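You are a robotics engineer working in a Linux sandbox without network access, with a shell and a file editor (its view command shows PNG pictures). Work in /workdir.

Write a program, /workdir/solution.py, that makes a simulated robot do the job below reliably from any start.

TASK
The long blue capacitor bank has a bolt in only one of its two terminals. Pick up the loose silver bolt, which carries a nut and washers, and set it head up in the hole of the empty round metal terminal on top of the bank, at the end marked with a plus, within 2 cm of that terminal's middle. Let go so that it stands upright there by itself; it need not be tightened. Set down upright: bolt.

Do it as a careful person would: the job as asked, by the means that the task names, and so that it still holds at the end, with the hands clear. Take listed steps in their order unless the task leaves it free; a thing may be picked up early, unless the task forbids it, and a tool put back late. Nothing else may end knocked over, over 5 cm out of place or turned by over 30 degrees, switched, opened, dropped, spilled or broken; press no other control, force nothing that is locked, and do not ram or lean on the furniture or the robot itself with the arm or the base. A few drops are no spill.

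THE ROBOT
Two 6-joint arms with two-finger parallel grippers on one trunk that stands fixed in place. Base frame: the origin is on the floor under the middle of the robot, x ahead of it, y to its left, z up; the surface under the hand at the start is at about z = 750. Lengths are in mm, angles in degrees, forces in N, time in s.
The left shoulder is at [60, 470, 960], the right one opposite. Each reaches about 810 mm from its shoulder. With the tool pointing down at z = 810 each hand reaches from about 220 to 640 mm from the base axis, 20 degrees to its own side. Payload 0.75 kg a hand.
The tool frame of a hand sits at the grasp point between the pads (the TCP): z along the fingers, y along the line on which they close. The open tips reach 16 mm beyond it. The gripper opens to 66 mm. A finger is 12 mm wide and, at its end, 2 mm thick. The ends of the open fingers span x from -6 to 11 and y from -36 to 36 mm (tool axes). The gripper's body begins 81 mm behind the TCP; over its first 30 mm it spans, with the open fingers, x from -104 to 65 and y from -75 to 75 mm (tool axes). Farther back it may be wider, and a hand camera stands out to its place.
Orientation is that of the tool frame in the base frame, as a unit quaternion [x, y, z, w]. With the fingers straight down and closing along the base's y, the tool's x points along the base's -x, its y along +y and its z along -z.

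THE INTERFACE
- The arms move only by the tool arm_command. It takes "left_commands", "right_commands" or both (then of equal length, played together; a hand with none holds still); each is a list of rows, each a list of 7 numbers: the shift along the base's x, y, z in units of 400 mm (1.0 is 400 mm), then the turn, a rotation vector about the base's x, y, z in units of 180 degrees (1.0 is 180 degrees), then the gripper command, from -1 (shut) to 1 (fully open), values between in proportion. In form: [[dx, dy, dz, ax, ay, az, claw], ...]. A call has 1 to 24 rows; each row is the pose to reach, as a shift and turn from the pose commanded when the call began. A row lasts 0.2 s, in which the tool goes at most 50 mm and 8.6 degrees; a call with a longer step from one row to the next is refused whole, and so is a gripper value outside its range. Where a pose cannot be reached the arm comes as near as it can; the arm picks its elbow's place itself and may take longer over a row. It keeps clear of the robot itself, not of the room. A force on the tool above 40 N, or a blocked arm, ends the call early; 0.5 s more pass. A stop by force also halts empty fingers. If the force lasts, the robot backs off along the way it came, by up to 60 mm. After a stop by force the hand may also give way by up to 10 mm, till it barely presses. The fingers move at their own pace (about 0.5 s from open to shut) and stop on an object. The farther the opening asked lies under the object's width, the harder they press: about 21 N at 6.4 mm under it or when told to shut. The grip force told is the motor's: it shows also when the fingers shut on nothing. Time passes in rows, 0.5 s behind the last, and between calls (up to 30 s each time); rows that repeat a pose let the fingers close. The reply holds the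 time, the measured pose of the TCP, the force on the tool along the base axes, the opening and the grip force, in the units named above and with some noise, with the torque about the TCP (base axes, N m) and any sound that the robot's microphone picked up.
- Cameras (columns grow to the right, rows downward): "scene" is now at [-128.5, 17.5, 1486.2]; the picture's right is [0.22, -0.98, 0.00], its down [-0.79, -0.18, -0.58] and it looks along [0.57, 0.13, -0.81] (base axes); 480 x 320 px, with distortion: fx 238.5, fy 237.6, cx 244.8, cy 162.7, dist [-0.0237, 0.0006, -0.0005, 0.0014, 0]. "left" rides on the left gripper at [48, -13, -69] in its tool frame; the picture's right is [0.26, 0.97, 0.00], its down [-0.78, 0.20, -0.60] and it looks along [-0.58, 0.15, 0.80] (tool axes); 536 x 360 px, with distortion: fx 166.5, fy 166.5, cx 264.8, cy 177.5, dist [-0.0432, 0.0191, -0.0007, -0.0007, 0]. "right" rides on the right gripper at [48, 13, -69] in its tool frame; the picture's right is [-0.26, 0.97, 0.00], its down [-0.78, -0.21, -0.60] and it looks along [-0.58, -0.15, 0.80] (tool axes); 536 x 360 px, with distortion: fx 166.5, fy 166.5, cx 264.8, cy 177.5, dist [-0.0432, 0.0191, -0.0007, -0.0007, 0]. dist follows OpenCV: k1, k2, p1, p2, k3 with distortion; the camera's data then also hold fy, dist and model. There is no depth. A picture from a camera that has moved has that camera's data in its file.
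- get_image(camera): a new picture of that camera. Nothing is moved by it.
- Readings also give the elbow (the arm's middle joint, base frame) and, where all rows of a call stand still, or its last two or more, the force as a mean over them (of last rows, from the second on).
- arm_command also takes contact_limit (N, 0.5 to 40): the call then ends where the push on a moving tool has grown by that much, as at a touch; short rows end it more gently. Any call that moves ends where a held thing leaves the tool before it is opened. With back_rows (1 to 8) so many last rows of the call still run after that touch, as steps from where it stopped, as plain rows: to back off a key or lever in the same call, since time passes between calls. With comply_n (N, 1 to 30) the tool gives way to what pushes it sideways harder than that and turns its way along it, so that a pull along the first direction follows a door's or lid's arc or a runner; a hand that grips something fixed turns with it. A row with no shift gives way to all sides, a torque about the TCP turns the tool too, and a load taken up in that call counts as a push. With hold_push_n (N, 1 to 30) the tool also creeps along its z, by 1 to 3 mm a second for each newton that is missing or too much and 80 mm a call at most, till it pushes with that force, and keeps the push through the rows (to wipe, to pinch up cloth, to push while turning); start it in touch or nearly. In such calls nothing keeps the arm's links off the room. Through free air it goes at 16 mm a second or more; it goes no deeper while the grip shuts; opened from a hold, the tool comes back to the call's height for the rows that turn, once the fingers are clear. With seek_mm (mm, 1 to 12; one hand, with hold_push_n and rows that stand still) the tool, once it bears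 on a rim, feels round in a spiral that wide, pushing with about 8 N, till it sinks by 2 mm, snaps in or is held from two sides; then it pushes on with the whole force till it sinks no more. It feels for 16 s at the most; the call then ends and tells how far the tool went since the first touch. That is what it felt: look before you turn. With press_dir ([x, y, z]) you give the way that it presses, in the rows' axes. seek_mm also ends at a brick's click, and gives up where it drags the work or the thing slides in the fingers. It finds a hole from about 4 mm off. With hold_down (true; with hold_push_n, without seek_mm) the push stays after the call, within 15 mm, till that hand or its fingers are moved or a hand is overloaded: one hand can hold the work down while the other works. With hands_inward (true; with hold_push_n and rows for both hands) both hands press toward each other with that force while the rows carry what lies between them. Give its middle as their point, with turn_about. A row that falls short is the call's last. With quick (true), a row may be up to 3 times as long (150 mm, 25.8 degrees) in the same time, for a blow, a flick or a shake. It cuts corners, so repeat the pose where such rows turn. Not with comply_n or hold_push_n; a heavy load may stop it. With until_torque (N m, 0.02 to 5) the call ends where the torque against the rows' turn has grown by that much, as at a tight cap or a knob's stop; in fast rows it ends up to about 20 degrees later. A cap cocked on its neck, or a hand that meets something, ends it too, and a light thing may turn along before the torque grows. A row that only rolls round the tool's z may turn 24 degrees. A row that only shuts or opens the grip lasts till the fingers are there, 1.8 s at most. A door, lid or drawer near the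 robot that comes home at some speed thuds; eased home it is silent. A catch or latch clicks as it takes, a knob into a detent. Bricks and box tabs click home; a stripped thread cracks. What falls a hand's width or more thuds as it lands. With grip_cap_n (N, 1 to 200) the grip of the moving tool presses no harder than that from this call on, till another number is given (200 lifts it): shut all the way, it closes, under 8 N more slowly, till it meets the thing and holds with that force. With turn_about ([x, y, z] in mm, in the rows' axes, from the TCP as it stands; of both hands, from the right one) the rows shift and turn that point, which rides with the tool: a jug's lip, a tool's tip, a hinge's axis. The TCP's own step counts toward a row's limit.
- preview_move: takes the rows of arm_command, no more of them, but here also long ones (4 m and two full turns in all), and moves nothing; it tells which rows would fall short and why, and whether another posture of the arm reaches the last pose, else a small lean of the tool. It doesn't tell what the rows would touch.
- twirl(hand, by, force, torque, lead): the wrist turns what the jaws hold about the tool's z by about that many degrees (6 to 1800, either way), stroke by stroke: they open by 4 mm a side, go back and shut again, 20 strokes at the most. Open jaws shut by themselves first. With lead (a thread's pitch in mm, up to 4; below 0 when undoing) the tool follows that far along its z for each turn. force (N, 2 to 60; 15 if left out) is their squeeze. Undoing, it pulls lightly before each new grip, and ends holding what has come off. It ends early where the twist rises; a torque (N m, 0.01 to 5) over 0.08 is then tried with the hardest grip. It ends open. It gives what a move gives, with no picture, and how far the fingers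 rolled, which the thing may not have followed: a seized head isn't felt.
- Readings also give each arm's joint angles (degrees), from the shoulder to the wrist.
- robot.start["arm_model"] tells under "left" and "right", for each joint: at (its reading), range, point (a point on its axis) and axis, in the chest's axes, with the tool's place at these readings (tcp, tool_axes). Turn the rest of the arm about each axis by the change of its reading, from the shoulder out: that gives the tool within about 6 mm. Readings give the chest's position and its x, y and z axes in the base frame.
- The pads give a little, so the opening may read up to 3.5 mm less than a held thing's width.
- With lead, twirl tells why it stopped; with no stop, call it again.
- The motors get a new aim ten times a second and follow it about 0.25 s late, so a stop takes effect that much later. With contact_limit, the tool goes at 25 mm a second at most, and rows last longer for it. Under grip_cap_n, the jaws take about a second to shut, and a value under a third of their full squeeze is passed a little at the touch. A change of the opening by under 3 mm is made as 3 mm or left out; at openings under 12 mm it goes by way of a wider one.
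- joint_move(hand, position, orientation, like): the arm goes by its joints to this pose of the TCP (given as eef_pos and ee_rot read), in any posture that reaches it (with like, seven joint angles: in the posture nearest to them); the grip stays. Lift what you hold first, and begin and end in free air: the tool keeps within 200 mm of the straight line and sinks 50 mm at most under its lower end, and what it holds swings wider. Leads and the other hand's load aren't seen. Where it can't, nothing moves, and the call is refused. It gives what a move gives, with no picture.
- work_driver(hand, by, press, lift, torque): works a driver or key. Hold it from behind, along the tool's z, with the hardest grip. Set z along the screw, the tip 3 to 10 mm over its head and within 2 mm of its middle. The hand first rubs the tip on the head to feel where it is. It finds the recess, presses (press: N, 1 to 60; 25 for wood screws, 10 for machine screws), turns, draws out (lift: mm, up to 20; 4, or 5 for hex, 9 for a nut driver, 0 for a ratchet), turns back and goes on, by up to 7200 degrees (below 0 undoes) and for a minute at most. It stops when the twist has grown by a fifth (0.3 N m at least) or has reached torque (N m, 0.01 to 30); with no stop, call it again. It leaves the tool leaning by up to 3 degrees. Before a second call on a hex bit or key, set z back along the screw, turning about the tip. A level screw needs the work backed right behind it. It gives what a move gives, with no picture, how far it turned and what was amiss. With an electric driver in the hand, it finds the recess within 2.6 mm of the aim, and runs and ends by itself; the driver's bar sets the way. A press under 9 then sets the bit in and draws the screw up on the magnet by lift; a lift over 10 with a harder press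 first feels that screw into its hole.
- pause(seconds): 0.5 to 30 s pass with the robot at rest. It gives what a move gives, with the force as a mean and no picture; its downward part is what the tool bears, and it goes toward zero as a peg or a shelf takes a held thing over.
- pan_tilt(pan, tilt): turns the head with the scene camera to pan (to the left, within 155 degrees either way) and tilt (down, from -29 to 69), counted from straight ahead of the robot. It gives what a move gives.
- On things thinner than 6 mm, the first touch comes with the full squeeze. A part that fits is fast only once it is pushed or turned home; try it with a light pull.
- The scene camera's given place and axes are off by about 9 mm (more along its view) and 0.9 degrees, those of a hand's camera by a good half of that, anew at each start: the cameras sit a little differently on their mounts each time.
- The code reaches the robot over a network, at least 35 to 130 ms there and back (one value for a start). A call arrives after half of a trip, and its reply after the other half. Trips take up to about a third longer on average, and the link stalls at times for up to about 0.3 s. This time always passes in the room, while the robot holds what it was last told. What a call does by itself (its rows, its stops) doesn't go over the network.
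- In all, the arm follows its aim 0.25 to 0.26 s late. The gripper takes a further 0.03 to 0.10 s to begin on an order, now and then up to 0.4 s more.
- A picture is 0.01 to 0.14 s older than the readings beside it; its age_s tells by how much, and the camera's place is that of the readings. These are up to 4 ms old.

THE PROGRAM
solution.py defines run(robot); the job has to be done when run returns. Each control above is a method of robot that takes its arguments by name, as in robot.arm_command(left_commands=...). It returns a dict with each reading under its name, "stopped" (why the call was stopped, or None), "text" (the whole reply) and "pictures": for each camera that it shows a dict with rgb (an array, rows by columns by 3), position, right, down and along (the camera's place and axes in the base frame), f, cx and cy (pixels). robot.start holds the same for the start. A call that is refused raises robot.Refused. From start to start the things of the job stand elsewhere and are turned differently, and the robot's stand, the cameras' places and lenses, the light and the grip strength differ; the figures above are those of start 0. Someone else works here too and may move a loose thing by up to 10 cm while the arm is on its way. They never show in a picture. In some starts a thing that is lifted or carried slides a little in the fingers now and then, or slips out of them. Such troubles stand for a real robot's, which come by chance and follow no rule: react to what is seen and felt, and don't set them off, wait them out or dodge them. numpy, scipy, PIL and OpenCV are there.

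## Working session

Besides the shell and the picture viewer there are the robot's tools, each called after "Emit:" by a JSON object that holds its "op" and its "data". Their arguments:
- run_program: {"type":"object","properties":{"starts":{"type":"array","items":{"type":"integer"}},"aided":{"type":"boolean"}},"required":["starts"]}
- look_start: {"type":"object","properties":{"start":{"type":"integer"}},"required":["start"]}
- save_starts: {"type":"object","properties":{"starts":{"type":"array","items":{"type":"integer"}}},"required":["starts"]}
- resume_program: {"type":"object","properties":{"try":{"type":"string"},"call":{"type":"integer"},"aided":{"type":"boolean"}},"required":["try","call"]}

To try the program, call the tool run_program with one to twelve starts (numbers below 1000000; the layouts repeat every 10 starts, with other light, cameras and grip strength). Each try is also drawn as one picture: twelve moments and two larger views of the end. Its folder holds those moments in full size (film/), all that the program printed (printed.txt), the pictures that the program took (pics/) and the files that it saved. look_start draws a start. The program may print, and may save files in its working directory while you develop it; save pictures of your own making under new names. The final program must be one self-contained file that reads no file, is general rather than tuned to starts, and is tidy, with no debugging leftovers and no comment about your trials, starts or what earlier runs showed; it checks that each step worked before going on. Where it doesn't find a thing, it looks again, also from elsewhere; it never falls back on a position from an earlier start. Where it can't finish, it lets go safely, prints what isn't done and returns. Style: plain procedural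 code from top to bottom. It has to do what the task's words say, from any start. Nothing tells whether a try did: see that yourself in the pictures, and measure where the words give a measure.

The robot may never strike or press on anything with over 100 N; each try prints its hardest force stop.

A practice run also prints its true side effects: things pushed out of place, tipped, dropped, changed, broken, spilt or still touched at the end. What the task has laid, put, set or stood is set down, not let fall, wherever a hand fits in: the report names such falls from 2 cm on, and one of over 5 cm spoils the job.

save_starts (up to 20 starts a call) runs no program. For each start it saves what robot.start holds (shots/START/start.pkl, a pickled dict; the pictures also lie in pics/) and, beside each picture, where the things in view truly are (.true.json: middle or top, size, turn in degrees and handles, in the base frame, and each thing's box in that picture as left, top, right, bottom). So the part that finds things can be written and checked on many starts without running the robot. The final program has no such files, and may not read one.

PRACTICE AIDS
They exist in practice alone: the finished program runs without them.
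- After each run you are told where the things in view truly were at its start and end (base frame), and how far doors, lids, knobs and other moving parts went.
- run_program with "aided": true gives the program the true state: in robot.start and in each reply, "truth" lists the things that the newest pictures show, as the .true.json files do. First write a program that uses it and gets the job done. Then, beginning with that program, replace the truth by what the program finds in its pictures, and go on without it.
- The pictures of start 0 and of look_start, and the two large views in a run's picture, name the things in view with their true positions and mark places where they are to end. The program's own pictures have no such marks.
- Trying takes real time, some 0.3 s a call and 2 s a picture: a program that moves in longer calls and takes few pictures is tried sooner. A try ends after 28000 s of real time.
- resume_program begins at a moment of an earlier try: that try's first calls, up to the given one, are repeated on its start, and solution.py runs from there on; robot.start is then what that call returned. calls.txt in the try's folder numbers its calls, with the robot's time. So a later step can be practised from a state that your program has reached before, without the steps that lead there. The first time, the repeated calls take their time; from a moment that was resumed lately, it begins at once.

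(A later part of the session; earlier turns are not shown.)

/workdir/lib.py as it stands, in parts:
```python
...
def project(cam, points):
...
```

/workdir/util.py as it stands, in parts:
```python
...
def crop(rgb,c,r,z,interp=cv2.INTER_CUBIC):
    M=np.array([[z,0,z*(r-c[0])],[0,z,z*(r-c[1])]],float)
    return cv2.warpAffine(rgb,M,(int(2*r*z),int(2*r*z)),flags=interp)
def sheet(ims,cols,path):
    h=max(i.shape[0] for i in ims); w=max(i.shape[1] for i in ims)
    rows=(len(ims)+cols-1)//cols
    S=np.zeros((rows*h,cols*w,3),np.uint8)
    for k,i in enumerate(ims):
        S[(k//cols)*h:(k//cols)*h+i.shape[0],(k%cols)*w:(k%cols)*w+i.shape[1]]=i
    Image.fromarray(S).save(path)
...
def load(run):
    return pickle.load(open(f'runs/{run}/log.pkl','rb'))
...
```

```bash
cd /workdir && ls && wc -l lib.py exp.py exp4.py exp5.py shim.py && cat lib.py
```

```text
bfit.py
boltfit.py
core.py
dev.py
edges.py
exp.py
exp2.py
exp3.py
exp4.py
exp5.py
fba.pkl
fba.py
kin.py
lib.py
ls_truth.py
m0.png
m1.png
nt.sh
pics
runs
see.py
shim.py
shots
solution.py
start0
t1.py
tfit.py
util.py
z.png
z.py
z2.png
zoom.py
  371 lib.py
  130 exp.py
   90 exp4.py
   35 exp5.py
   39 shim.py
  665 total
"""Sets the loose flange bolt head up in the empty terminal of the blue capacitor bank."""
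import cv2
import numpy as np
from scipy.ndimage import maximum_filter
from scipy.optimize import least_squares
from scipy.spatial.transform import Rotation

UP = np.array([0.0, 0.0, 1.0])
TABLE_Z = 750.0
BANK_LENGTH, BANK_WIDTH, BANK_HEIGHT = 374.0, 62.0, 135.0
TERMINAL_Z, TERMINAL_RADIUS, TERMINAL_SPAN = TABLE_Z + 143.0, 10.9, 330.0
HOLE_RADIUS, HOLE_DEPTH = 4.1, 8.0
WASHER_RADIUS, WASHER_HEIGHT, SPRING_RADIUS = 13.8, 9.3, 7.3
FLANGE_RADIUS, FLANGE_HEIGHT = 9.0, 46.0
HEX_RADIUS, BOLT_LENGTH, SHANK_RADIUS = 6.34, 52.0, 3.9
PAD = np.array([2.5, 0.0, 16.0])
GRASP_LEAN = 15.0
FRICTION_LAG = np.array([0.15, 0.8, 0.25, 0.1, 0.1, 0.15])


# ---------------------------------------------------------------- pictures

def project(cam, points):
    rel = np.asarray(points, float) - cam["position"]
    depth = np.maximum(rel @ cam["along"], 1.0)
    x, y = rel @ cam["right"] / depth, rel @ cam["down"] / depth
    k1, k2, p1, p2, k3 = cam["dist"]
    r2 = np.minimum(x * x + y * y, 4.0)
    radial = 1 + r2 * (k1 + r2 * (k2 + r2 * k3))
    u = x * radial + 2 * p1 * x * y + p2 * (r2 + 2 * x * x)
    v = y * radial + p1 * (r2 + 2 * y * y) + 2 * p2 * x * y
    return np.stack([cam["f"] * u + cam["cx"], cam["fy"] * v + cam["cy"]], -1)


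def placed(picture, position, turn):
    """The picture with its camera put at another place."""
    right, down, along = turn.as_matrix().T
    return dict(picture, position=position, right=right, down=down, along=along)


def sample(image, pixels):
    flat = pixels.reshape(-1, 2).astype(np.float32)
    grid = np.pad(flat, ((0, -len(flat) % 1024), (0, 0))).reshape(-1, 1024, 2)
    values = cv2.remap(image, grid, None, cv2.INTER_LINEAR, borderMode=cv2.BORDER_CONSTANT)
    return values.reshape(grid.size // 2, -1)[:len(flat)].reshape(pixels.shape[:-1] + image.shape[2:])


def gradient(channel, blur):
    smooth = cv2.GaussianBlur(channel.astype(np.float32), (0, 0), blur)
    return np.dstack([cv2.Scharr(smooth, cv2.CV_32F, 1, 0), cv2.Scharr(smooth, cv2.CV_32F, 0, 1)]) / 32


def lattice(*ranges):
    return np.stack(np.meshgrid(*ranges, indexing="ij"), -1).astype(float)


def tilted(angles):
    return Rotation.from_rotvec([angles[0], angles[1], 0.0], degrees=True)


# An outline is an array with one row for each of its points: the point, its tangent, a point on
# its inner side, and 1 where that side is the brighter one, -1 where darker, 0 where either.

def arc(radius, height, count, sign, first=0.0, last=360.0):
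    angle = np.radians(first + (np.arange(count) + 0.5) / count * (last - first))
    out = np.stack([np.cos(angle), np.sin(angle), 0 * angle], 1)
    return np.c_[radius * out + height * UP, np.cross(UP, out), radius * out / 2 + height * UP, np.full(count, sign)]


def line(first, last, inner, count, sign):
    first, last = np.array(first, float), np.array(last, float)
    rest = np.r_[(last - first) / np.linalg.norm(last - first), inner, sign]
    return np.c_[np.linspace(first, last, count), np.tile(rest, (count, 1))]


def moved(outline, matrix, shift):
    return np.c_[outline[:, 0:3] @ matrix.T + shift, outline[:, 3:6] @ matrix.T,
                 outline[:, 6:9] @ matrix.T + shift, outline[:, 9]]


def outline_pixels(cam, outline, shifts=0.0):
    """The outline's pixels, and their normals towards the inner side."""
    points = outline[:, 0:3] + shifts
    pixels = project(cam, points)
    run = project(cam, points + 0.1 * outline[:, 3:6]) - pixels
    normals = np.stack([-run[..., 1], run[..., 0]], -1) / (np.linalg.norm(run, axis=-1, keepdims=True) + 1e-9)
    inward = project(cam, outline[:, 6:9] + shifts) - pixels
    return pixels, normals * np.sign((inward * normals).sum(-1, keepdims=True))


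def match_scores(cam, channel, outline, shifts, blur):
    """How well the outline lies on edges (at most 1) at each of the shifts."""
    grad = gradient(channel, blur)
    grad /= np.linalg.norm(grad, axis=2, keepdims=True) + 5 / blur
    flat = shifts.reshape(-1, 1, 3)
    scores = []
    for chunk in np.array_split(flat, 1 + len(flat) // 4000):
        pixels, normals = outline_pixels(cam, outline, chunk)
        across = (sample(grad, pixels) * normals).sum(-1)
        scores.append(np.where(outline[:, 9] == 0, np.abs(across), across * outline[:, 9]).mean(-1))
    return np.concatenate(scores).reshape(shifts.shape[:-1])


def nearest_edges(cam, grad, outline, reach):
    """The strongest edge across each point of the outline, its normal and a weight for it."""
    pixels, normals = outline_pixels(cam, outline)
    steps = np.arange(-reach, reach + 0.01, 0.25)
    found = sample(grad, pixels[:, None] + steps[:, None] * normals[:, None])
    across = (found * normals[:, None]).sum(-1)
    strength = np.where(outline[:, 9:] == 0, np.abs(across), np.maximum(across * outline[:, 9:], 0))
    strength *= across ** 2 / ((found ** 2).sum(-1) + 1e-6)
    best, peak = strength.argmax(1), strength.max(1)
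    crest = np.maximum(strength - 0.7 * peak[:, None], 0) * (np.abs(steps - steps[best][:, None]) < 1.6)
    offsets = (crest * steps).sum(1) / (crest.sum(1) + 1e-9)
    weights = peak / (peak + 8) * (best > 0) * (best < len(steps) - 1)
    return pixels + offsets[:, None] * normals, normals, weights


def fit_outline(shots, shape, guess, spread):
    """Fits shape(values, shot), a camera and an outline, to the edges in the shots' channels.

    Gives the values, and for each point of the outlines whether an edge bears it out."""
    grads = [gradient(shot["channel"], 0.7) for shot in shots]
    values = guess = np.array(guess, float)

    def misses(trial, edges):
        parts = []
        for shot, (pixels, normals, _) in zip(shots, edges):
            cam, outline = shape(trial, shot)
            parts.append(((project(cam, outline[:, :3]) - pixels) * normals).sum(1))
        return np.concatenate(parts)

    for reach in (3.5, 2.5, 2.0, 2.0):
        edges = []
        for shot, grad in zip(shots, grads):
            cam, outline = shape(values, shot)
            edges.append(nearest_edges(cam, grad, outline, reach))
        weights = np.concatenate([found[2] for found in edges])
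        values = least_squares(lambda trial: np.r_[weights * misses(trial, edges), 0.3 * (trial - guess) / spread],
                               values, loss="cauchy", f_scale=0.15 * reach, max_nfev=20, ftol=1e-4).x
    return values, (np.abs(misses(values, edges)) < 0.7) & (weights > 0.25)


# ---------------------------------------------------------------- moving

def attitude(heading, lean):
    """Tool pointing down, its fingers swung by lean degrees towards the heading."""
    return Rotation.from_euler("yz", [180 - lean, heading], degrees=True)


def tool_pose(arm):
    reading, hand = arm["reading"], arm["hand"]
    return np.array(reading[hand + "_eef_pos"]), arm["skew"] * Rotation.from_quat(reading[hand + "_ee_rot"])


def tool_point(arm, point):
    position, turn = tool_pose(arm)
    return position + turn.apply(point)


def command(arm, shift, spin=(0, 0, 0), lead=np.zeros(6), rest=2, pace=30.0, **options):
    """Shifts and turns the tool from its commanded pose, then lets it come to rest."""
    count = int(max(np.linalg.norm(shift) / pace, np.linalg.norm(spin) / 6)) + 1
    steps = [lead + min(k / count, 1.0) * np.r_[shift, spin] for k in range(0 if lead.any() else 1, count + rest + 1)]
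    done = np.zeros(6)
    for first in range(0, len(steps), 24):
        rows = [[*((step - done) / [400, 400, 400, 180, 180, 180]), arm["opening"] / 33 - 1] for step in steps[first:first + 24]]
        done = steps[first:first + 24][-1]
        arm["reading"] = arm["robot"].arm_command(**{arm["hand"] + "_commands": rows}, **options)
        if arm["reading"]["stopped"]:
            arm["ways"] = np.zeros(6)
            return False
    return True


def jacobian(arm):
    """The TCP's shift (mm) and turn (degrees) for one degree of each joint, as columns."""
    model, reading = arm["model"], arm["reading"]
    changes = np.array(reading[arm["hand"] + "_joint angles"]) - model["at"]
    turn, shift, joints = Rotation.from_matrix(np.transpose(reading["chest axes"])), np.zeros(3), []
    for axis, point, change in zip(model["axis"], model["point"], changes):
        if np.any(axis):
            axis, point = turn.apply(axis), turn.apply(point) + shift
            step = Rotation.from_rotvec(change * axis, degrees=True)
            turn, shift = step * turn, step.apply(shift - point) + point
            joints.append((axis, point))
    tcp = turn.apply(model["tcp"]) + shift
    return np.array([np.r_[np.radians(np.cross(axis, tcp - point)), axis] for axis, point in joints]).T


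def move(arm, place, turn, point=PAD, **options):
    """Takes a point of the tool to the place, with the tool turned as given.

    A joint that reverses is first sent through the lag that its friction causes."""
    position, now = tool_pose(arm)
    spin = arm["skew"].inv().apply((turn * now.inv()).as_rotvec(degrees=True))
    step = np.r_[place - turn.apply(point) - position, spin]
    columns = jacobian(arm)
    changes = np.linalg.lstsq(columns, step, rcond=None)[0]
    ways = np.where(np.abs(changes) > FRICTION_LAG / 2, np.sign(changes), arm["ways"])
    lead = columns @ ((ways - arm["ways"]) * FRICTION_LAG)
    arm["ways"] = ways
    return command(arm, step[:3], step[3:], lead=lead, **options)


def settle(arm, place, turn, point=PAD, sideways=1.0, height=2.0, tries=8):
    """Moves, and repeats what the joints' friction held back."""
    for _ in range(tries):
        if not move(arm, place, turn, point):
            return False
        miss = place - tool_point(arm, point)
        if np.hypot(*miss[:2]) < sideways and abs(miss[2]) < height:
            return True
    return False


def set_opening(arm, opening):
    arm["opening"] = opening
    command(arm, np.zeros(3), rest=3)
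    return arm["reading"][arm["hand"] + "_opening"]


def look(arm):
    picture = arm["robot"].get_image(camera=arm["hand"])["pictures"][arm["hand"]]
    position, turn = tool_pose(arm)
    view = placed(picture, position + turn.apply(arm["camera_at"]), turn * arm["camera_turn"])
    return dict(view, channel=160 * (picture["rgb"][..., :2].mean(2) / 160) ** 0.7, opening=arm["reading"][arm["hand"] + "_opening"])


def take_arm(robot, hand):
    arm = {"robot": robot, "hand": hand, "reading": robot.start, "opening": 66.0, "skew": Rotation.identity(),
           "model": robot.start["arm_model"][hand], "ways": np.zeros(6)}
    picture = robot.start["pictures"][hand]
    position, turn = tool_pose(arm)
    arm["camera_at"] = turn.inv().apply(picture["position"] - position)
    arm["camera_turn"] = turn.inv() * Rotation.from_matrix(np.c_[picture["right"], picture["down"], picture["along"]])
    return arm


# ---------------------------------------------------------------- the hand camera's mount

def finger_outline(opening):
    inner = [2.5, 3.0, 0.0]
    finger = np.vstack([line([-3.1, 0.16, 14], [-16.1, 3.83, -22], inner, 18, -1),
                        line([7.77, 2.81, 14], [11.73, 11.75, -6], inner, 14, -1),
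                        line([-0.4, -0.05, 16], [5.4, -0.05, 16], inner, 5, -1)])
    return np.vstack([moved(finger, np.diag([1.0, side, 1.0]), [0, side * opening / 2, 0]) for side in (-1, 1)])


def fit_mount(shots, at, turn):
    def shape(values, shot):
        cam = placed(shot, at + values[:3], Rotation.from_rotvec(values[3:], degrees=True) * turn)
        return cam, finger_outline(shot["opening"])

    shifts = lattice(*[np.arange(-18, 19, 1.5)] * 3)
    scores = sum(match_scores(placed(shot, at, turn), shot["channel"], finger_outline(shot["opening"]), -shifts, 2.0)
                 for shot in shots)
    guess = np.r_[shifts.reshape(-1, 3)[scores.argmax()], 0, 0, 0]
    values, borne = fit_outline(shots, shape, guess, [5, 5, 5, 0.5, 0.5, 0.5])
    return at + values[:3], Rotation.from_rotvec(values[3:], degrees=True) * turn, borne.mean()


def calibrate_camera(arm):
    """Finds where the camera truly sits, from the fingers' outline against the room."""
    for heading, lean in ((-20, 55), (0, 45), (-35, 35)):
        move(arm, np.array([430.0, 120.0, 1090.0]), attitude(heading, lean))
        shots = []
        for opening in (40.0, 66.0):
            set_opening(arm, opening)
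            shots.append(look(arm))
        at, turn, support = fit_mount(shots, arm["camera_at"], arm["camera_turn"])
        note("mount", at, support)
        if support > 0.75:
            arm["camera_at"], arm["camera_turn"] = at, turn
            return True
    return False


# ---------------------------------------------------------------- the bolt

BOLT_OUTLINE = np.vstack([arc(WASHER_RADIUS, WASHER_HEIGHT, 16, 0, 60, 140),
                          arc(WASHER_RADIUS, WASHER_HEIGHT, 16, 0, -140, -60),
                          arc(WASHER_RADIUS, WASHER_HEIGHT - 0.8, 18, 0, -60, 60),
                          arc(SPRING_RADIUS, WASHER_HEIGHT + 0.7, 10, -1, -70, 70),
                          arc(FLANGE_RADIUS, FLANGE_HEIGHT, 14, -1, 30, 115),
                          arc(FLANGE_RADIUS, FLANGE_HEIGHT, 14, -1, -115, -30),
                          line([0, SHANK_RADIUS, 21], [0, SHANK_RADIUS, 28], 25 * UP, 5, 0),
                          line([0, -SHANK_RADIUS, 21], [0, -SHANK_RADIUS, 28], 25 * UP, 5, 0)])
WASHERS, FLANGE = np.s_[:60], np.s_[60:88]


def facing(view, place, axis):
    """Axes with z along the given axis and x towards the camera."""
    side = np.cross(axis, view["position"] - place)
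    side /= np.linalg.norm(side)
    return np.c_[np.cross(side, axis), side, axis]


def fit_bolt(view, tip, axis, sway=8.0):
    base = facing(view, tip, axis)

    def pose(values):
        return values[:3], base @ tilted(values[3:5]).apply(UP)

    def shape(values, shot):
        foot, direction = pose(values)
        return shot, moved(BOLT_OUTLINE, facing(shot, foot, direction), foot)

    values, borne = fit_outline([view], shape, np.r_[tip, 0, 0], [10, 10, 10, sway, sway])
    tip, axis = pose(values)
    return {"tip": tip, "axis": axis, "washer": borne[WASHERS].mean(), "head": borne[FLANGE].mean(), "support": borne.mean()}


def standing_bolts(view, feet, step, count):
    """The best matches for an upright bolt with its tip on the lattice of feet, best first."""
    outline = moved(BOLT_OUTLINE, facing(view, feet.reshape(-1, 3).mean(0), UP), 0.0)
    washer = match_scores(view, view["channel"], outline[WASHERS][::2], feet, 1.0)
    head = match_scores(view, view["channel"], outline[FLANGE][::2], feet, 1.0)
    slack = int(np.ceil(5 / step))
    total = washer + 0.5 * maximum_filter(head, (2 * slack + 1, 2 * slack + 1, 1))
    peaks = np.argwhere(total == maximum_filter(total, (2 * slack + 1, 2 * slack + 1, 9)))
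    found = []
    for i, j, k in sorted(peaks, key=lambda peak: -total[tuple(peak)])[:count]:
        near = np.s_[max(i - slack, 0):i + slack + 1, max(j - slack, 0):j + slack + 1, k]
        top = feet[near].reshape(-1, 3)[head[near].argmax()] + FLANGE_HEIGHT * UP
        disc = feet[i, j, k] + WASHER_HEIGHT * UP
        axis = (top - disc) / np.linalg.norm(top - disc)
        found.append(dict(fit_bolt(view, disc - WASHER_HEIGHT * axis, axis), score=total[i, j, k]))
    return sorted(found, key=lambda bolt: -bolt["support"])


def bolt_near(view, tip, radius, heights=(0.0,)):
    span = np.arange(-radius, radius + 0.1, 1.0)
    bolt = standing_bolts(view, tip + lattice(span, span, heights), 1.0, 2)[0]
    note("bolt", bolt)
    return bolt if bolt["washer"] > 0.5 and bolt["support"] > 0.55 else None


def level_by(arm, axis, place):
    """Corrects the tool's read attitude so that the axis is upright; gives the place anew."""
    fix = Rotation.align_vectors([UP], [axis])[0]
    position = tool_pose(arm)[0]
    arm["skew"] = fix * arm["skew"]
    return position + fix.apply(place - position)


# ---------------------------------------------------------------- the terminal

TERMINAL_FACE = np.vstack([arc(TERMINAL_RADIUS, 0.0, 48, 1), arc(HOLE_RADIUS, 0.0, 12, -1, 90, 270)])


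def terminal_near(view, place, radius, heights=(0.0,)):
    view = dict(view, channel=view["rgb"][..., 0])
    span = np.arange(-radius, radius + 0.1, 1.0)
    places = place + lattice(span, span, heights)
    face = moved(TERMINAL_FACE, facing(view, place, UP), 0.0)
    guess = places.reshape(-1, 3)[match_scores(view, view["channel"], face[::2], places, 1.3).argmax()]

    def shape(values, shot):
        return shot, moved(face, tilted(values[3:]).as_matrix(), values[:3])

    values, borne = fit_outline([view], shape, np.r_[guess, 0, 0], [10, 10, 10, 4, 4])
    terminal = {"middle": values[:3], "axis": tilted(values[3:]).apply(UP), "rim": borne[:48].mean(), "hole": borne[48:].mean()}
    note("terminal", terminal)
    return terminal if terminal["rim"] > 0.6 and terminal["hole"] > 0.4 else None


def note(*things):
    pass
```

```bash
cd /workdir && cat exp.py; echo ------------; cat exp5.py; echo -----------; cat shim.py; echo ---------; cat see.py; echo -------; cat util.py; cat nt.sh
```

```text
def upright_near(view, tip, radius):
    span = np.arange(-radius, radius + 0.1, 0.7)
    feet = tip + lattice(span, span, [-2.5, 0.0, 2.5])
    outline = moved(BOLT_OUTLINE, facing(view, tip, UP), 0.0)
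    guess = feet.reshape(-1, 3)[match_scores(view, view["channel"], outline[::2], feet, 1.0).argmax()]
    bolt = fit_bolt(view, guess, UP, 0.5)
    note("upright", bolt)
    return bolt if bolt["washer"] > 0.45 and bolt["support"] > 0.5 else None


def fuse(estimate, view, place):
    ray = place - view["position"]
    reach = np.linalg.norm(ray)
    noise = 0.3 ** 2 * np.eye(3) + 0.012 ** 2 * np.outer(ray, ray)
    if estimate is None:
        return {"place": place, "doubt": noise, "from": view["position"]}
    doubt = estimate["doubt"] + (0.012 * np.linalg.norm(view["position"] - estimate["from"])) ** 2 * np.eye(3)
    gain = doubt @ np.linalg.inv(doubt + noise)
    return {"place": estimate["place"] + gain @ (place - estimate["place"]), "doubt": doubt - gain @ doubt, "from": view["position"]}


def stroke_to(arm, place, turn, point, sideways, height, tries=6):
    for _ in range(tries):
        if tool_point(arm, point)[2] < place[2] + 10:
            move(arm, place + 32 * UP, turn, point)
            move(arm, place + 16 * UP, turn, point, pace=8)
        move(arm, place, turn, point, pace=5)
        for _ in range(3):
            miss = place - tool_point(arm, point)
            note("stroke", miss)
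            if abs(miss[2]) > height:
                break
            if np.hypot(*miss[:2]) < sideways:
                return True
            move(arm, place - miss[2] * UP, tool_pose(arm)[1], point)
    return False


def run(robot):
    truth = {t["name"]: t for t in robot.start["truth"]}
    bank = np.array(truth["supercapacitor bank"]["centre"])
    goal = bank + [-25, 161, 72]
    right = take_arm(robot, "right")
    if tool_pose(right)[0][1] > -350:
        move(right, np.array([330.0, -420.0, 1060.0]), attitude(0, 0))
    arm = take_arm(robot, "left")
    command(arm, max(1130 - tool_pose(arm)[0][2], 0) * UP, rest=0)
    calibrate_camera(arm)

    turn = attitude(0, GRASP_LEAN)
    move(arm, np.array([bank[0] - 100, bank[1], 980]), turn)
    view = look(arm)
    yaw = _LAST["truth"]["plus terminal bolt"]["yaw"]
    turn = attitude((yaw + 25) % 60 - 25, GRASP_LEAN)
    feet = lattice(np.arange(-150, -30, 1.5), np.arange(-220, 220, 1.5), [0.0]) + [bank[0], bank[1], TABLE_Z]
    found = standing_bolts(view, feet, 1.5, 4)
    note("survey", found)
    tip = found[0]["tip"]
    tip = view["position"] + (tip - view["position"]) * (TABLE_Z - view["position"][2]) / (tip[2] - view["position"][2])
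    set_opening(arm, 36.0)
    H = 49.5
    for gap, radius, heights in ((100, 25, (-10, 0, 10)), (60, 12, (0,))):
        settle(arm, tip + (H + gap) * UP, turn, sideways=0.6 + gap / 12, height=1.5 + gap / 6)
        bolt = bolt_near(look(arm), tip, radius, heights)
        if bolt:
            tip = level_by(arm, bolt["axis"], bolt["tip"])
    est = None
    for gap, side in ((32, 28), (32, -28), (16, 0)):
        move(arm, tip + (H + gap) * UP + [0, side, 0], turn, pace=12)
        view = look(arm)
        bolt = upright_near(view, tip, 5)
        if bolt:
            est = fuse(est, view, bolt["tip"]); tip = est["place"]
        note("est", tip, tool_point(arm, PAD) - tip)
    stroke_to(arm, tip + H * UP, turn, PAD, 1.2, 1.0)
    view = look(arm)
    bolt = upright_near(view, tip, 3)
    if bolt:
        est = fuse(est, view, bolt["tip"]); tip = est["place"]
    note("est", tip, tool_point(arm, PAD) - tip)
    arm["opening"] = 0.0
    command(arm, np.zeros(3), rest=5, grip_cap_n=4.0)
    note("opening", arm["reading"]["left_opening"], arm["reading"]["left_gripper_force"], tool_point(arm, PAD) - tip)
    if not 10 < arm["reading"]["left_opening"] < 15:
        set_opening(arm, 36.0); look(arm)
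        return
    for _ in range(2):
        command(arm, -5 * UP, pace=2.5)
        note("seat", arm["reading"]["left_opening"], tool_point(arm, PAD) - tip, arm["reading"]["left_force"])
    note("fit", fit_bolt(look(arm), tip, UP))
    command(arm, np.zeros(3), rest=3, grip_cap_n=200.0)
    note("opening", arm["reading"]["left_opening"], arm["reading"]["left_gripper_force"], tool_point(arm, PAD) - tip)
    note("fit", fit_bolt(look(arm), tip, UP))
    position, now = tool_pose(arm)
    held = now.inv().apply(tip - position)
    note("held", held)
    command(arm, 8 * UP)
    if not move(arm, tip + 40 * UP, turn, held, pace=10): return
    bolt_near(look(arm), tool_point(arm, held), 5)
    if not move(arm, tip + 225 * UP, turn, held): return
    note("opening", arm["reading"]["left_opening"])
    bolt_near(look(arm), tool_point(arm, held), 5)
    if not settle(arm, goal + 60 * UP, turn, held, 4, 8): return
    note("opening", arm["reading"]["left_opening"])
    view = look(arm)
    terminal = terminal_near(view, goal, 30, (-10, 0, 10))
    goal = terminal["middle"]
    est = None
    for offset in ([0, 32, 40], [0, 32, 22], [0, -32, 22]):
        if not move(arm, goal + offset, turn, held, pace=12): return
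        view = look(arm)
        bolt = bolt_near(view, tool_point(arm, held), 5)
        terminal = terminal_near(view, goal, 8)
        position, now = tool_pose(arm)
        if bolt:
            note("held", now.inv().apply(bolt["tip"] - position), now.inv().apply(bolt["axis"]))
            if bolt["head"] > 0.5: held = now.inv().apply(bolt["tip"] - position)
        if terminal:
            est = fuse(est, view, terminal["middle"]); goal = est["place"]
    move(arm, goal + 18 * UP, turn, held, pace=12)
    stroke_to(arm, goal + 3.5 * UP, turn, held, 0.7, 1.5)
    look(arm)
    if arm["reading"]["left_opening"] < 5: return
    command(arm, np.zeros(3), rest=3, hold_push_n=4.0, seek_mm=3.0, press_dir=[0, 0, -1])
    note("miss", tool_point(arm, held) - goal, arm["reading"]["left_force"], arm["reading"]["left_opening"])
    bolt_near(look(arm), tool_point(arm, held), 5)
    set_opening(arm, 36.0)
    bolt_near(look(arm), tool_point(arm, held), 5)
    move(arm, tool_point(arm, PAD) + 70 * UP, turn)
    bolt_near(look(arm), goal - 8 * UP, 8)
------------
def washer_near(view, tip, radius, step=1.0):
    span = np.arange(-radius, radius + 0.1, step)
    feet = tip + lattice(span, span, [-8.0, 0.0, 8.0])
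    outline = moved(BOLT_OUTLINE[WASHERS], facing(view, tip, UP), 0.0)
    guess = feet.reshape(-1, 3)[match_scores(view, view["channel"], outline[::2], feet, 1.0).argmax()]
    values, borne = fit_outline([view], lambda v, shot: (shot, moved(outline, np.eye(3), v)), guess, [5, 5, 3])
    note("washer", values, borne.mean())
    return values if borne.mean() > 0.45 else tip


def run(robot):
    robot.get_image(camera="scene")
    truth = {t["name"]: t for t in robot.start["truth"]}
    bank = np.array(truth["supercapacitor bank"]["centre"])
    right = take_arm(robot, "right")
    if tool_pose(right)[0][1] > -350:
        move(right, np.array([330.0, -420.0, 1060.0]), attitude(0, 0))
    arm = take_arm(robot, "left")
    command(arm, max(1130 - tool_pose(arm)[0][2], 0) * UP, rest=0)
    calibrate_camera(arm)
    turn = attitude(0, GRASP_LEAN)
    move(arm, np.array([bank[0] - 100, bank[1], 980]), turn)
    view = look(arm)
    bolt = _LAST["truth"]["plus terminal bolt"]
    turn = attitude((bolt["yaw"] + 25) % 60 - 25, GRASP_LEAN)
    tip = washer_near(view, np.array(bolt["centre"]) - 26 * UP, 36, 1.5)
    tip = view["position"] + (tip - view["position"]) * (TABLE_Z - view["position"][2]) / (tip[2] - view["position"][2])
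    set_opening(arm, 36.0)
    for gap, side, radius in ((100, 0, 22), (60, 0, 12), (40, 30, 8), (36, -30, 8), (24, 0, 8), (10, 0, 6)):
        now = _LAST["truth"].get("plus terminal bolt")
        if now and np.linalg.norm(np.array(now["centre"]) - bolt["centre"]) > 3:
            note("MOVED", now); return
        settle(arm, tip + (50 + gap) * UP + [0, side, 0], turn, sideways=3, height=4, tries=3)
        tip = washer_near(look(arm), tip, radius)
    move(arm, tip + 200 * UP, turn)
-----------


# ---- development recorder
import pickle as _pk, traceback as _tb, time as _time
_LOG, _LINES, _LAST = [], [], {}
def _fmt(x):
    if isinstance(x, dict): return "{" + " ".join(f"{k}={_fmt(v)}" for k, v in x.items()) + "}"
    if isinstance(x, (list, tuple, np.ndarray)): return "[" + " ".join(_fmt(v) for v in x) + "]"
    if isinstance(x, (float, np.floating)): return f"{x:.3f}" if abs(x) < 1 else f"{x:.1f}"
    return str(x)
def note(*things):
    _LINES.append(f"#{_LAST.get('n',0)} v{len(_LOG)-1} " + " ".join(_fmt(t) for t in things))
_look = look
def look(arm):
    v = _look(arm)
    _LOG.append(({k: x for k, x in v.items() if k != "channel"}, tool_pose(arm)[0], tool_pose(arm)[1].as_quat(), _LAST.get("truth"), _LAST.get("n")))
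    return v
class _Rec:
    def __init__(s, robot): s._r = robot; s.start = robot.start; s.Refused = robot.Refused
    def __getattr__(s, name):
        f = getattr(s._r, name)
        def call(**kw):
            r = f(**kw); _LAST["n"] = _LAST.get("n", 0) + 1
            if r.get("stopped"): note("STOPPED", r["stopped"])
            for l in r.get("text", "").split("\n"):
                if l and not l.startswith(("left", "right", "clock", "chest", "head", "taken")): note("TEXT", l[:200])
            if "truth" in r and name == "get_image":
                T = {t["name"]: t for t in r["truth"] if t["name"].startswith("plus")}
                _LAST["truth"] = T
                b = T.get("plus terminal bolt"); w = T.get("plus terminal washer") or T.get("plus terminal nut")
                note("   truth", b and (b["centre"], b["tilt"], b["foot_top_z"]), w and (w["axis"], w["now"]))
            return r
        return call
_run = run
def run(robot):
    try: _run(_Rec(robot))
    except Exception: _LINES.append(_tb.format_exc()); print("CRASH", _tb.format_exc()[-300:])
    finally:
        open("notes.txt", "w").write("\n".join(_LINES) + "\n"); _pk.dump(_LOG, open("log.pkl", "wb"))
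---------
import sys, pickle, numpy as np, cv2, util
from PIL import Image
def show(run, idx, out='/tmp/see.png', cols=2, z=1.0, g=0.7):
    L=pickle.load(open(f'runs/{run}/log.pkl','rb'))
    ims=[]
    for i in idx:
        im=util.gam(L[i][0]['rgb'],g)
        if z!=1: im=cv2.resize(im,None,fx=z,fy=z,interpolation=cv2.INTER_CUBIC)
        cv2.putText(im,f'v{i}',(5,20),0,0.6,(255,255,0),2)
        ims.append(im)
    util.sheet(ims,cols,out)
if __name__=='__main__':
    show(sys.argv[1],[int(a) for a in sys.argv[2].split(',')],cols=int(sys.argv[3]) if len(sys.argv)>3 else 2,z=float(sys.argv[4]) if len(sys.argv)>4 else 1.0)
-------
import numpy as np, cv2, json, pickle
from PIL import Image
def project(cam,P):
    P=np.atleast_2d(np.asarray(P,float))-np.asarray(cam['position'],float)
    x=P@np.asarray(cam['right'])/(P@np.asarray(cam['along'])); y=P@np.asarray(cam['down'])/(P@np.asarray(cam['along']))
    k1,k2,p1,p2,k3=cam['dist']; r2=x*x+y*y; s=1+k1*r2+k2*r2*r2+k3*r2**3
    xd=x*s+2*p1*x*y+p2*(r2+2*x*x); yd=y*s+p1*(r2+2*y*y)+2*p2*x*y
    return np.stack([cam['f']*xd+cam['cx'],cam['fy']*yd+cam['cy']],-1)
def crop(rgb,c,r,z,interp=cv2.INTER_CUBIC):
    M=np.array([[z,0,z*(r-c[0])],[0,z,z*(r-c[1])]],float)
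    return cv2.warpAffine(rgb,M,(int(2*r*z),int(2*r*z)),flags=interp)
def sheet(ims,cols,path):
    h=max(i.shape[0] for i in ims); w=max(i.shape[1] for i in ims)
    rows=(len(ims)+cols-1)//cols
    S=np.zeros((rows*h,cols*w,3),np.uint8)
    for k,i in enumerate(ims):
        S[(k//cols)*h:(k//cols)*h+i.shape[0],(k%cols)*w:(k%cols)*w+i.shape[1]]=i
    Image.fromarray(S).save(path)
def ray(cam,uv):
    K=np.array([[cam['f'],0,cam['cx']],[0,cam['fy'],cam['cy']],[0,0,1]])
    n=cv2.undistortPointsIter(np.asarray(uv,float).reshape(-1,1,2),K,np.asarray(cam['dist'],float),None,None,(3,30,1e-6)).reshape(-1,2)
    d=n[:,:1]*cam['right']+n[:,1:]*cam['down']+cam['along']
    return d/np.linalg.norm(d,axis=1,keepdims=True)
def onplane(cam,uv,z):
    d=ray(cam,uv); return cam['position']+d*((z-cam['position'][2])/d[:,2:])
def gam(rgb,g=0.5): return (255*(rgb/255.)**g).astype(np.uint8)
def load(run):
    return pickle.load(open(f'runs/{run}/log.pkl','rb'))
def tag(log,t): return [e for e in log if e[0]==t][0]
def plot(series,title='',w=520,h=260):
    im=np.full((h,w,3),255,np.uint8); allv=np.concatenate([np.asarray(s,float) for s in series]); lo,hi=allv.min(),allv.max()
    cols=[(0,0,0),(220,0,0),(0,160,0),(0,0,255),(200,0,200)]
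    y=lambda v:int(h-10-(v-lo)/(hi-lo+1e-9)*(h-30))
    cv2.line(im,(0,y(0)),(w,y(0)),(200,200,200),1)
    for s,c in zip(series,cols):
        pts=np.array([[int(10+i*(w-20)/(len(s)-1)),y(v)] for i,v in enumerate(s)])
        cv2.polylines(im,[pts],False,c,1,cv2.LINE_AA)
        for p in pts: cv2.circle(im,tuple(map(int,p)),2,c,-1)
    cv2.putText(im,f'{title} [{lo:.2f},{hi:.2f}]',(5,14),0,0.5,(0,0,0),1); return im
#!/bin/bash
grep -v survey runs/$1/notes.txt | sed -e 's/ score=[0-9.]*//' -e 's/washer=/w=/; s/head=/h=/; s/support=/s=/; s/tip=//; s/axis=//' | cut -c1-${2:-200}
```

```bash
cd /workdir && ls runs; cat > /tmp/v1.py <<'E'
import pickle,numpy as np,cv2,util,re,sys
ims=[]
for s in (10,12,13,15,16,17,18,19):
    L=pickle.load(open(f'runs/015_start{s}/log.pkl','rb'))
    notes=open(f'runs/015_start{s}/notes.txt').read()
    W={int(m[1]):np.array([float(x) for x in m[2].split()]) for m in re.finditer(r'v(\d+) washer \[([^\]]*)\]',notes)}
    for i in (3,4,7,8):
        v=L[i][0]; c=util.project(v,W[i]+[0,0,30])[0]
        r=45
        im=util.gam(util.crop(v['rgb'],c,r,2.6),0.7)
        cv2.putText(im,f'{s}:{i}',(3,14),0,0.5,(255,255,0),1)
        ims.append(im)
util.sheet(ims,8,'/tmp/see.png')
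E
PYTHONPATH=. python /tmp/v1.py; ./nt.sh 015_start10
```

```text
002_start4
003_start0
004_start0
004_start1
004_start2
004_start3
004_start4
004_start5
004_start6
004_start7
004_start8
004_start9
005_start1
006_start15
006_start3
007_start1
008_start1
008_start4
009_start0
010_start1
010_start4
011_start4
012_start4
013_start1
013_start4
014_start0
015_start10
015_start12
015_start13
015_start15
015_start16
015_start17
015_start18
015_start19
#1 v-1    truth None None
#5 v-1    truth None None
#7 v0    truth None None
#7 v1 mount [43.8 -15.4 -66.4] 0.986
#9 v1    truth [[248.0 105.0 776.0] 0 [750.0 802.0]] [[0.000 0.000 1.0] -0.200]
#9 v2 washer [257.7 121.2 752.1] 0.817
#13 v2    truth [[248.0 105.0 776.0] 0 [750.0 802.0]] [[0.000 0.000 1.0] -0.200]
#13 v3 washer [253.5 120.0 749.7] 0.917
#15 v3    truth [[248.0 105.0 776.0] 0 [750.0 802.0]] [[0.000 0.000 1.0] -0.200]
#15 v4 washer [254.2 118.2 749.3] 0.833
#17 v4    truth [[248.0 105.0 776.0] 0 [750.0 802.0]] [[0.000 0.000 1.0] -0.200]
#17 v5 washer [253.0 117.3 745.4] 1.0
#19 v5    truth [[248.0 105.0 776.0] 0 [750.0 802.0]] [[0.000 0.000 1.0] -0.200]
#19 v6 washer [256.8 116.5 748.6] 0.900
#21 v6    truth [[248.0 105.0 776.0] 0 [750.0 802.0]] [[0.000 0.000 1.0] -0.200]
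#21 v7 washer [255.2 116.9 747.3] 0.933
#23 v7    truth [[248.0 105.0 776.0] 0 [750.0 802.0]] [[0.000 0.000 1.0] -0.200]
#23 v8 washer [255.6 116.2 746.9] 0.950Traceback (most recent call last):
  File "/tmp/v1.py", line 1, in <module>
    import pickle,numpy as np,cv2,util,re,sys
ModuleNotFoundError: No module named 'cv2'
```

View /tmp/see.png

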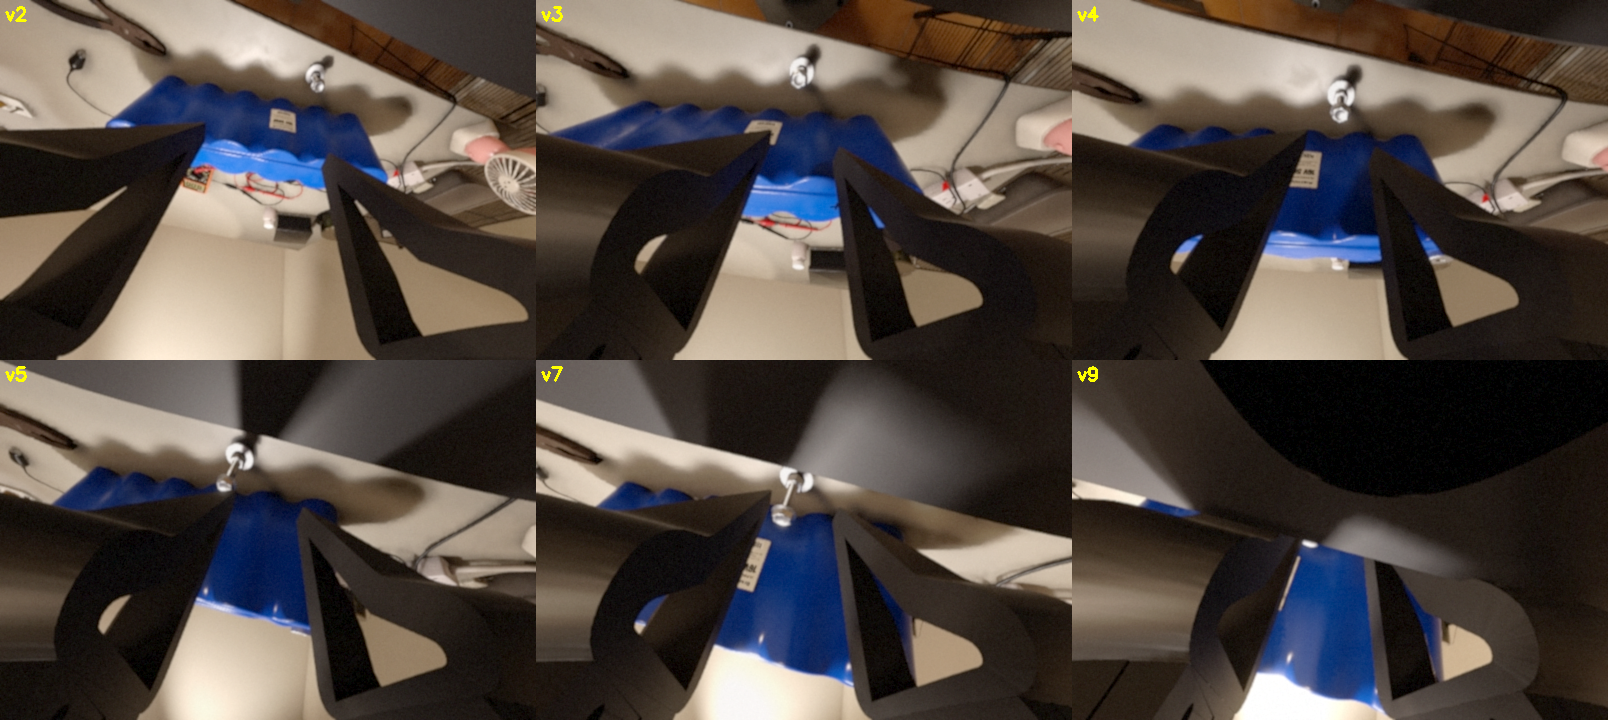

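```bash
cd /workdir && cp /tmp/v1.py v1.py && python v1.py
```

```text
(no output)
```

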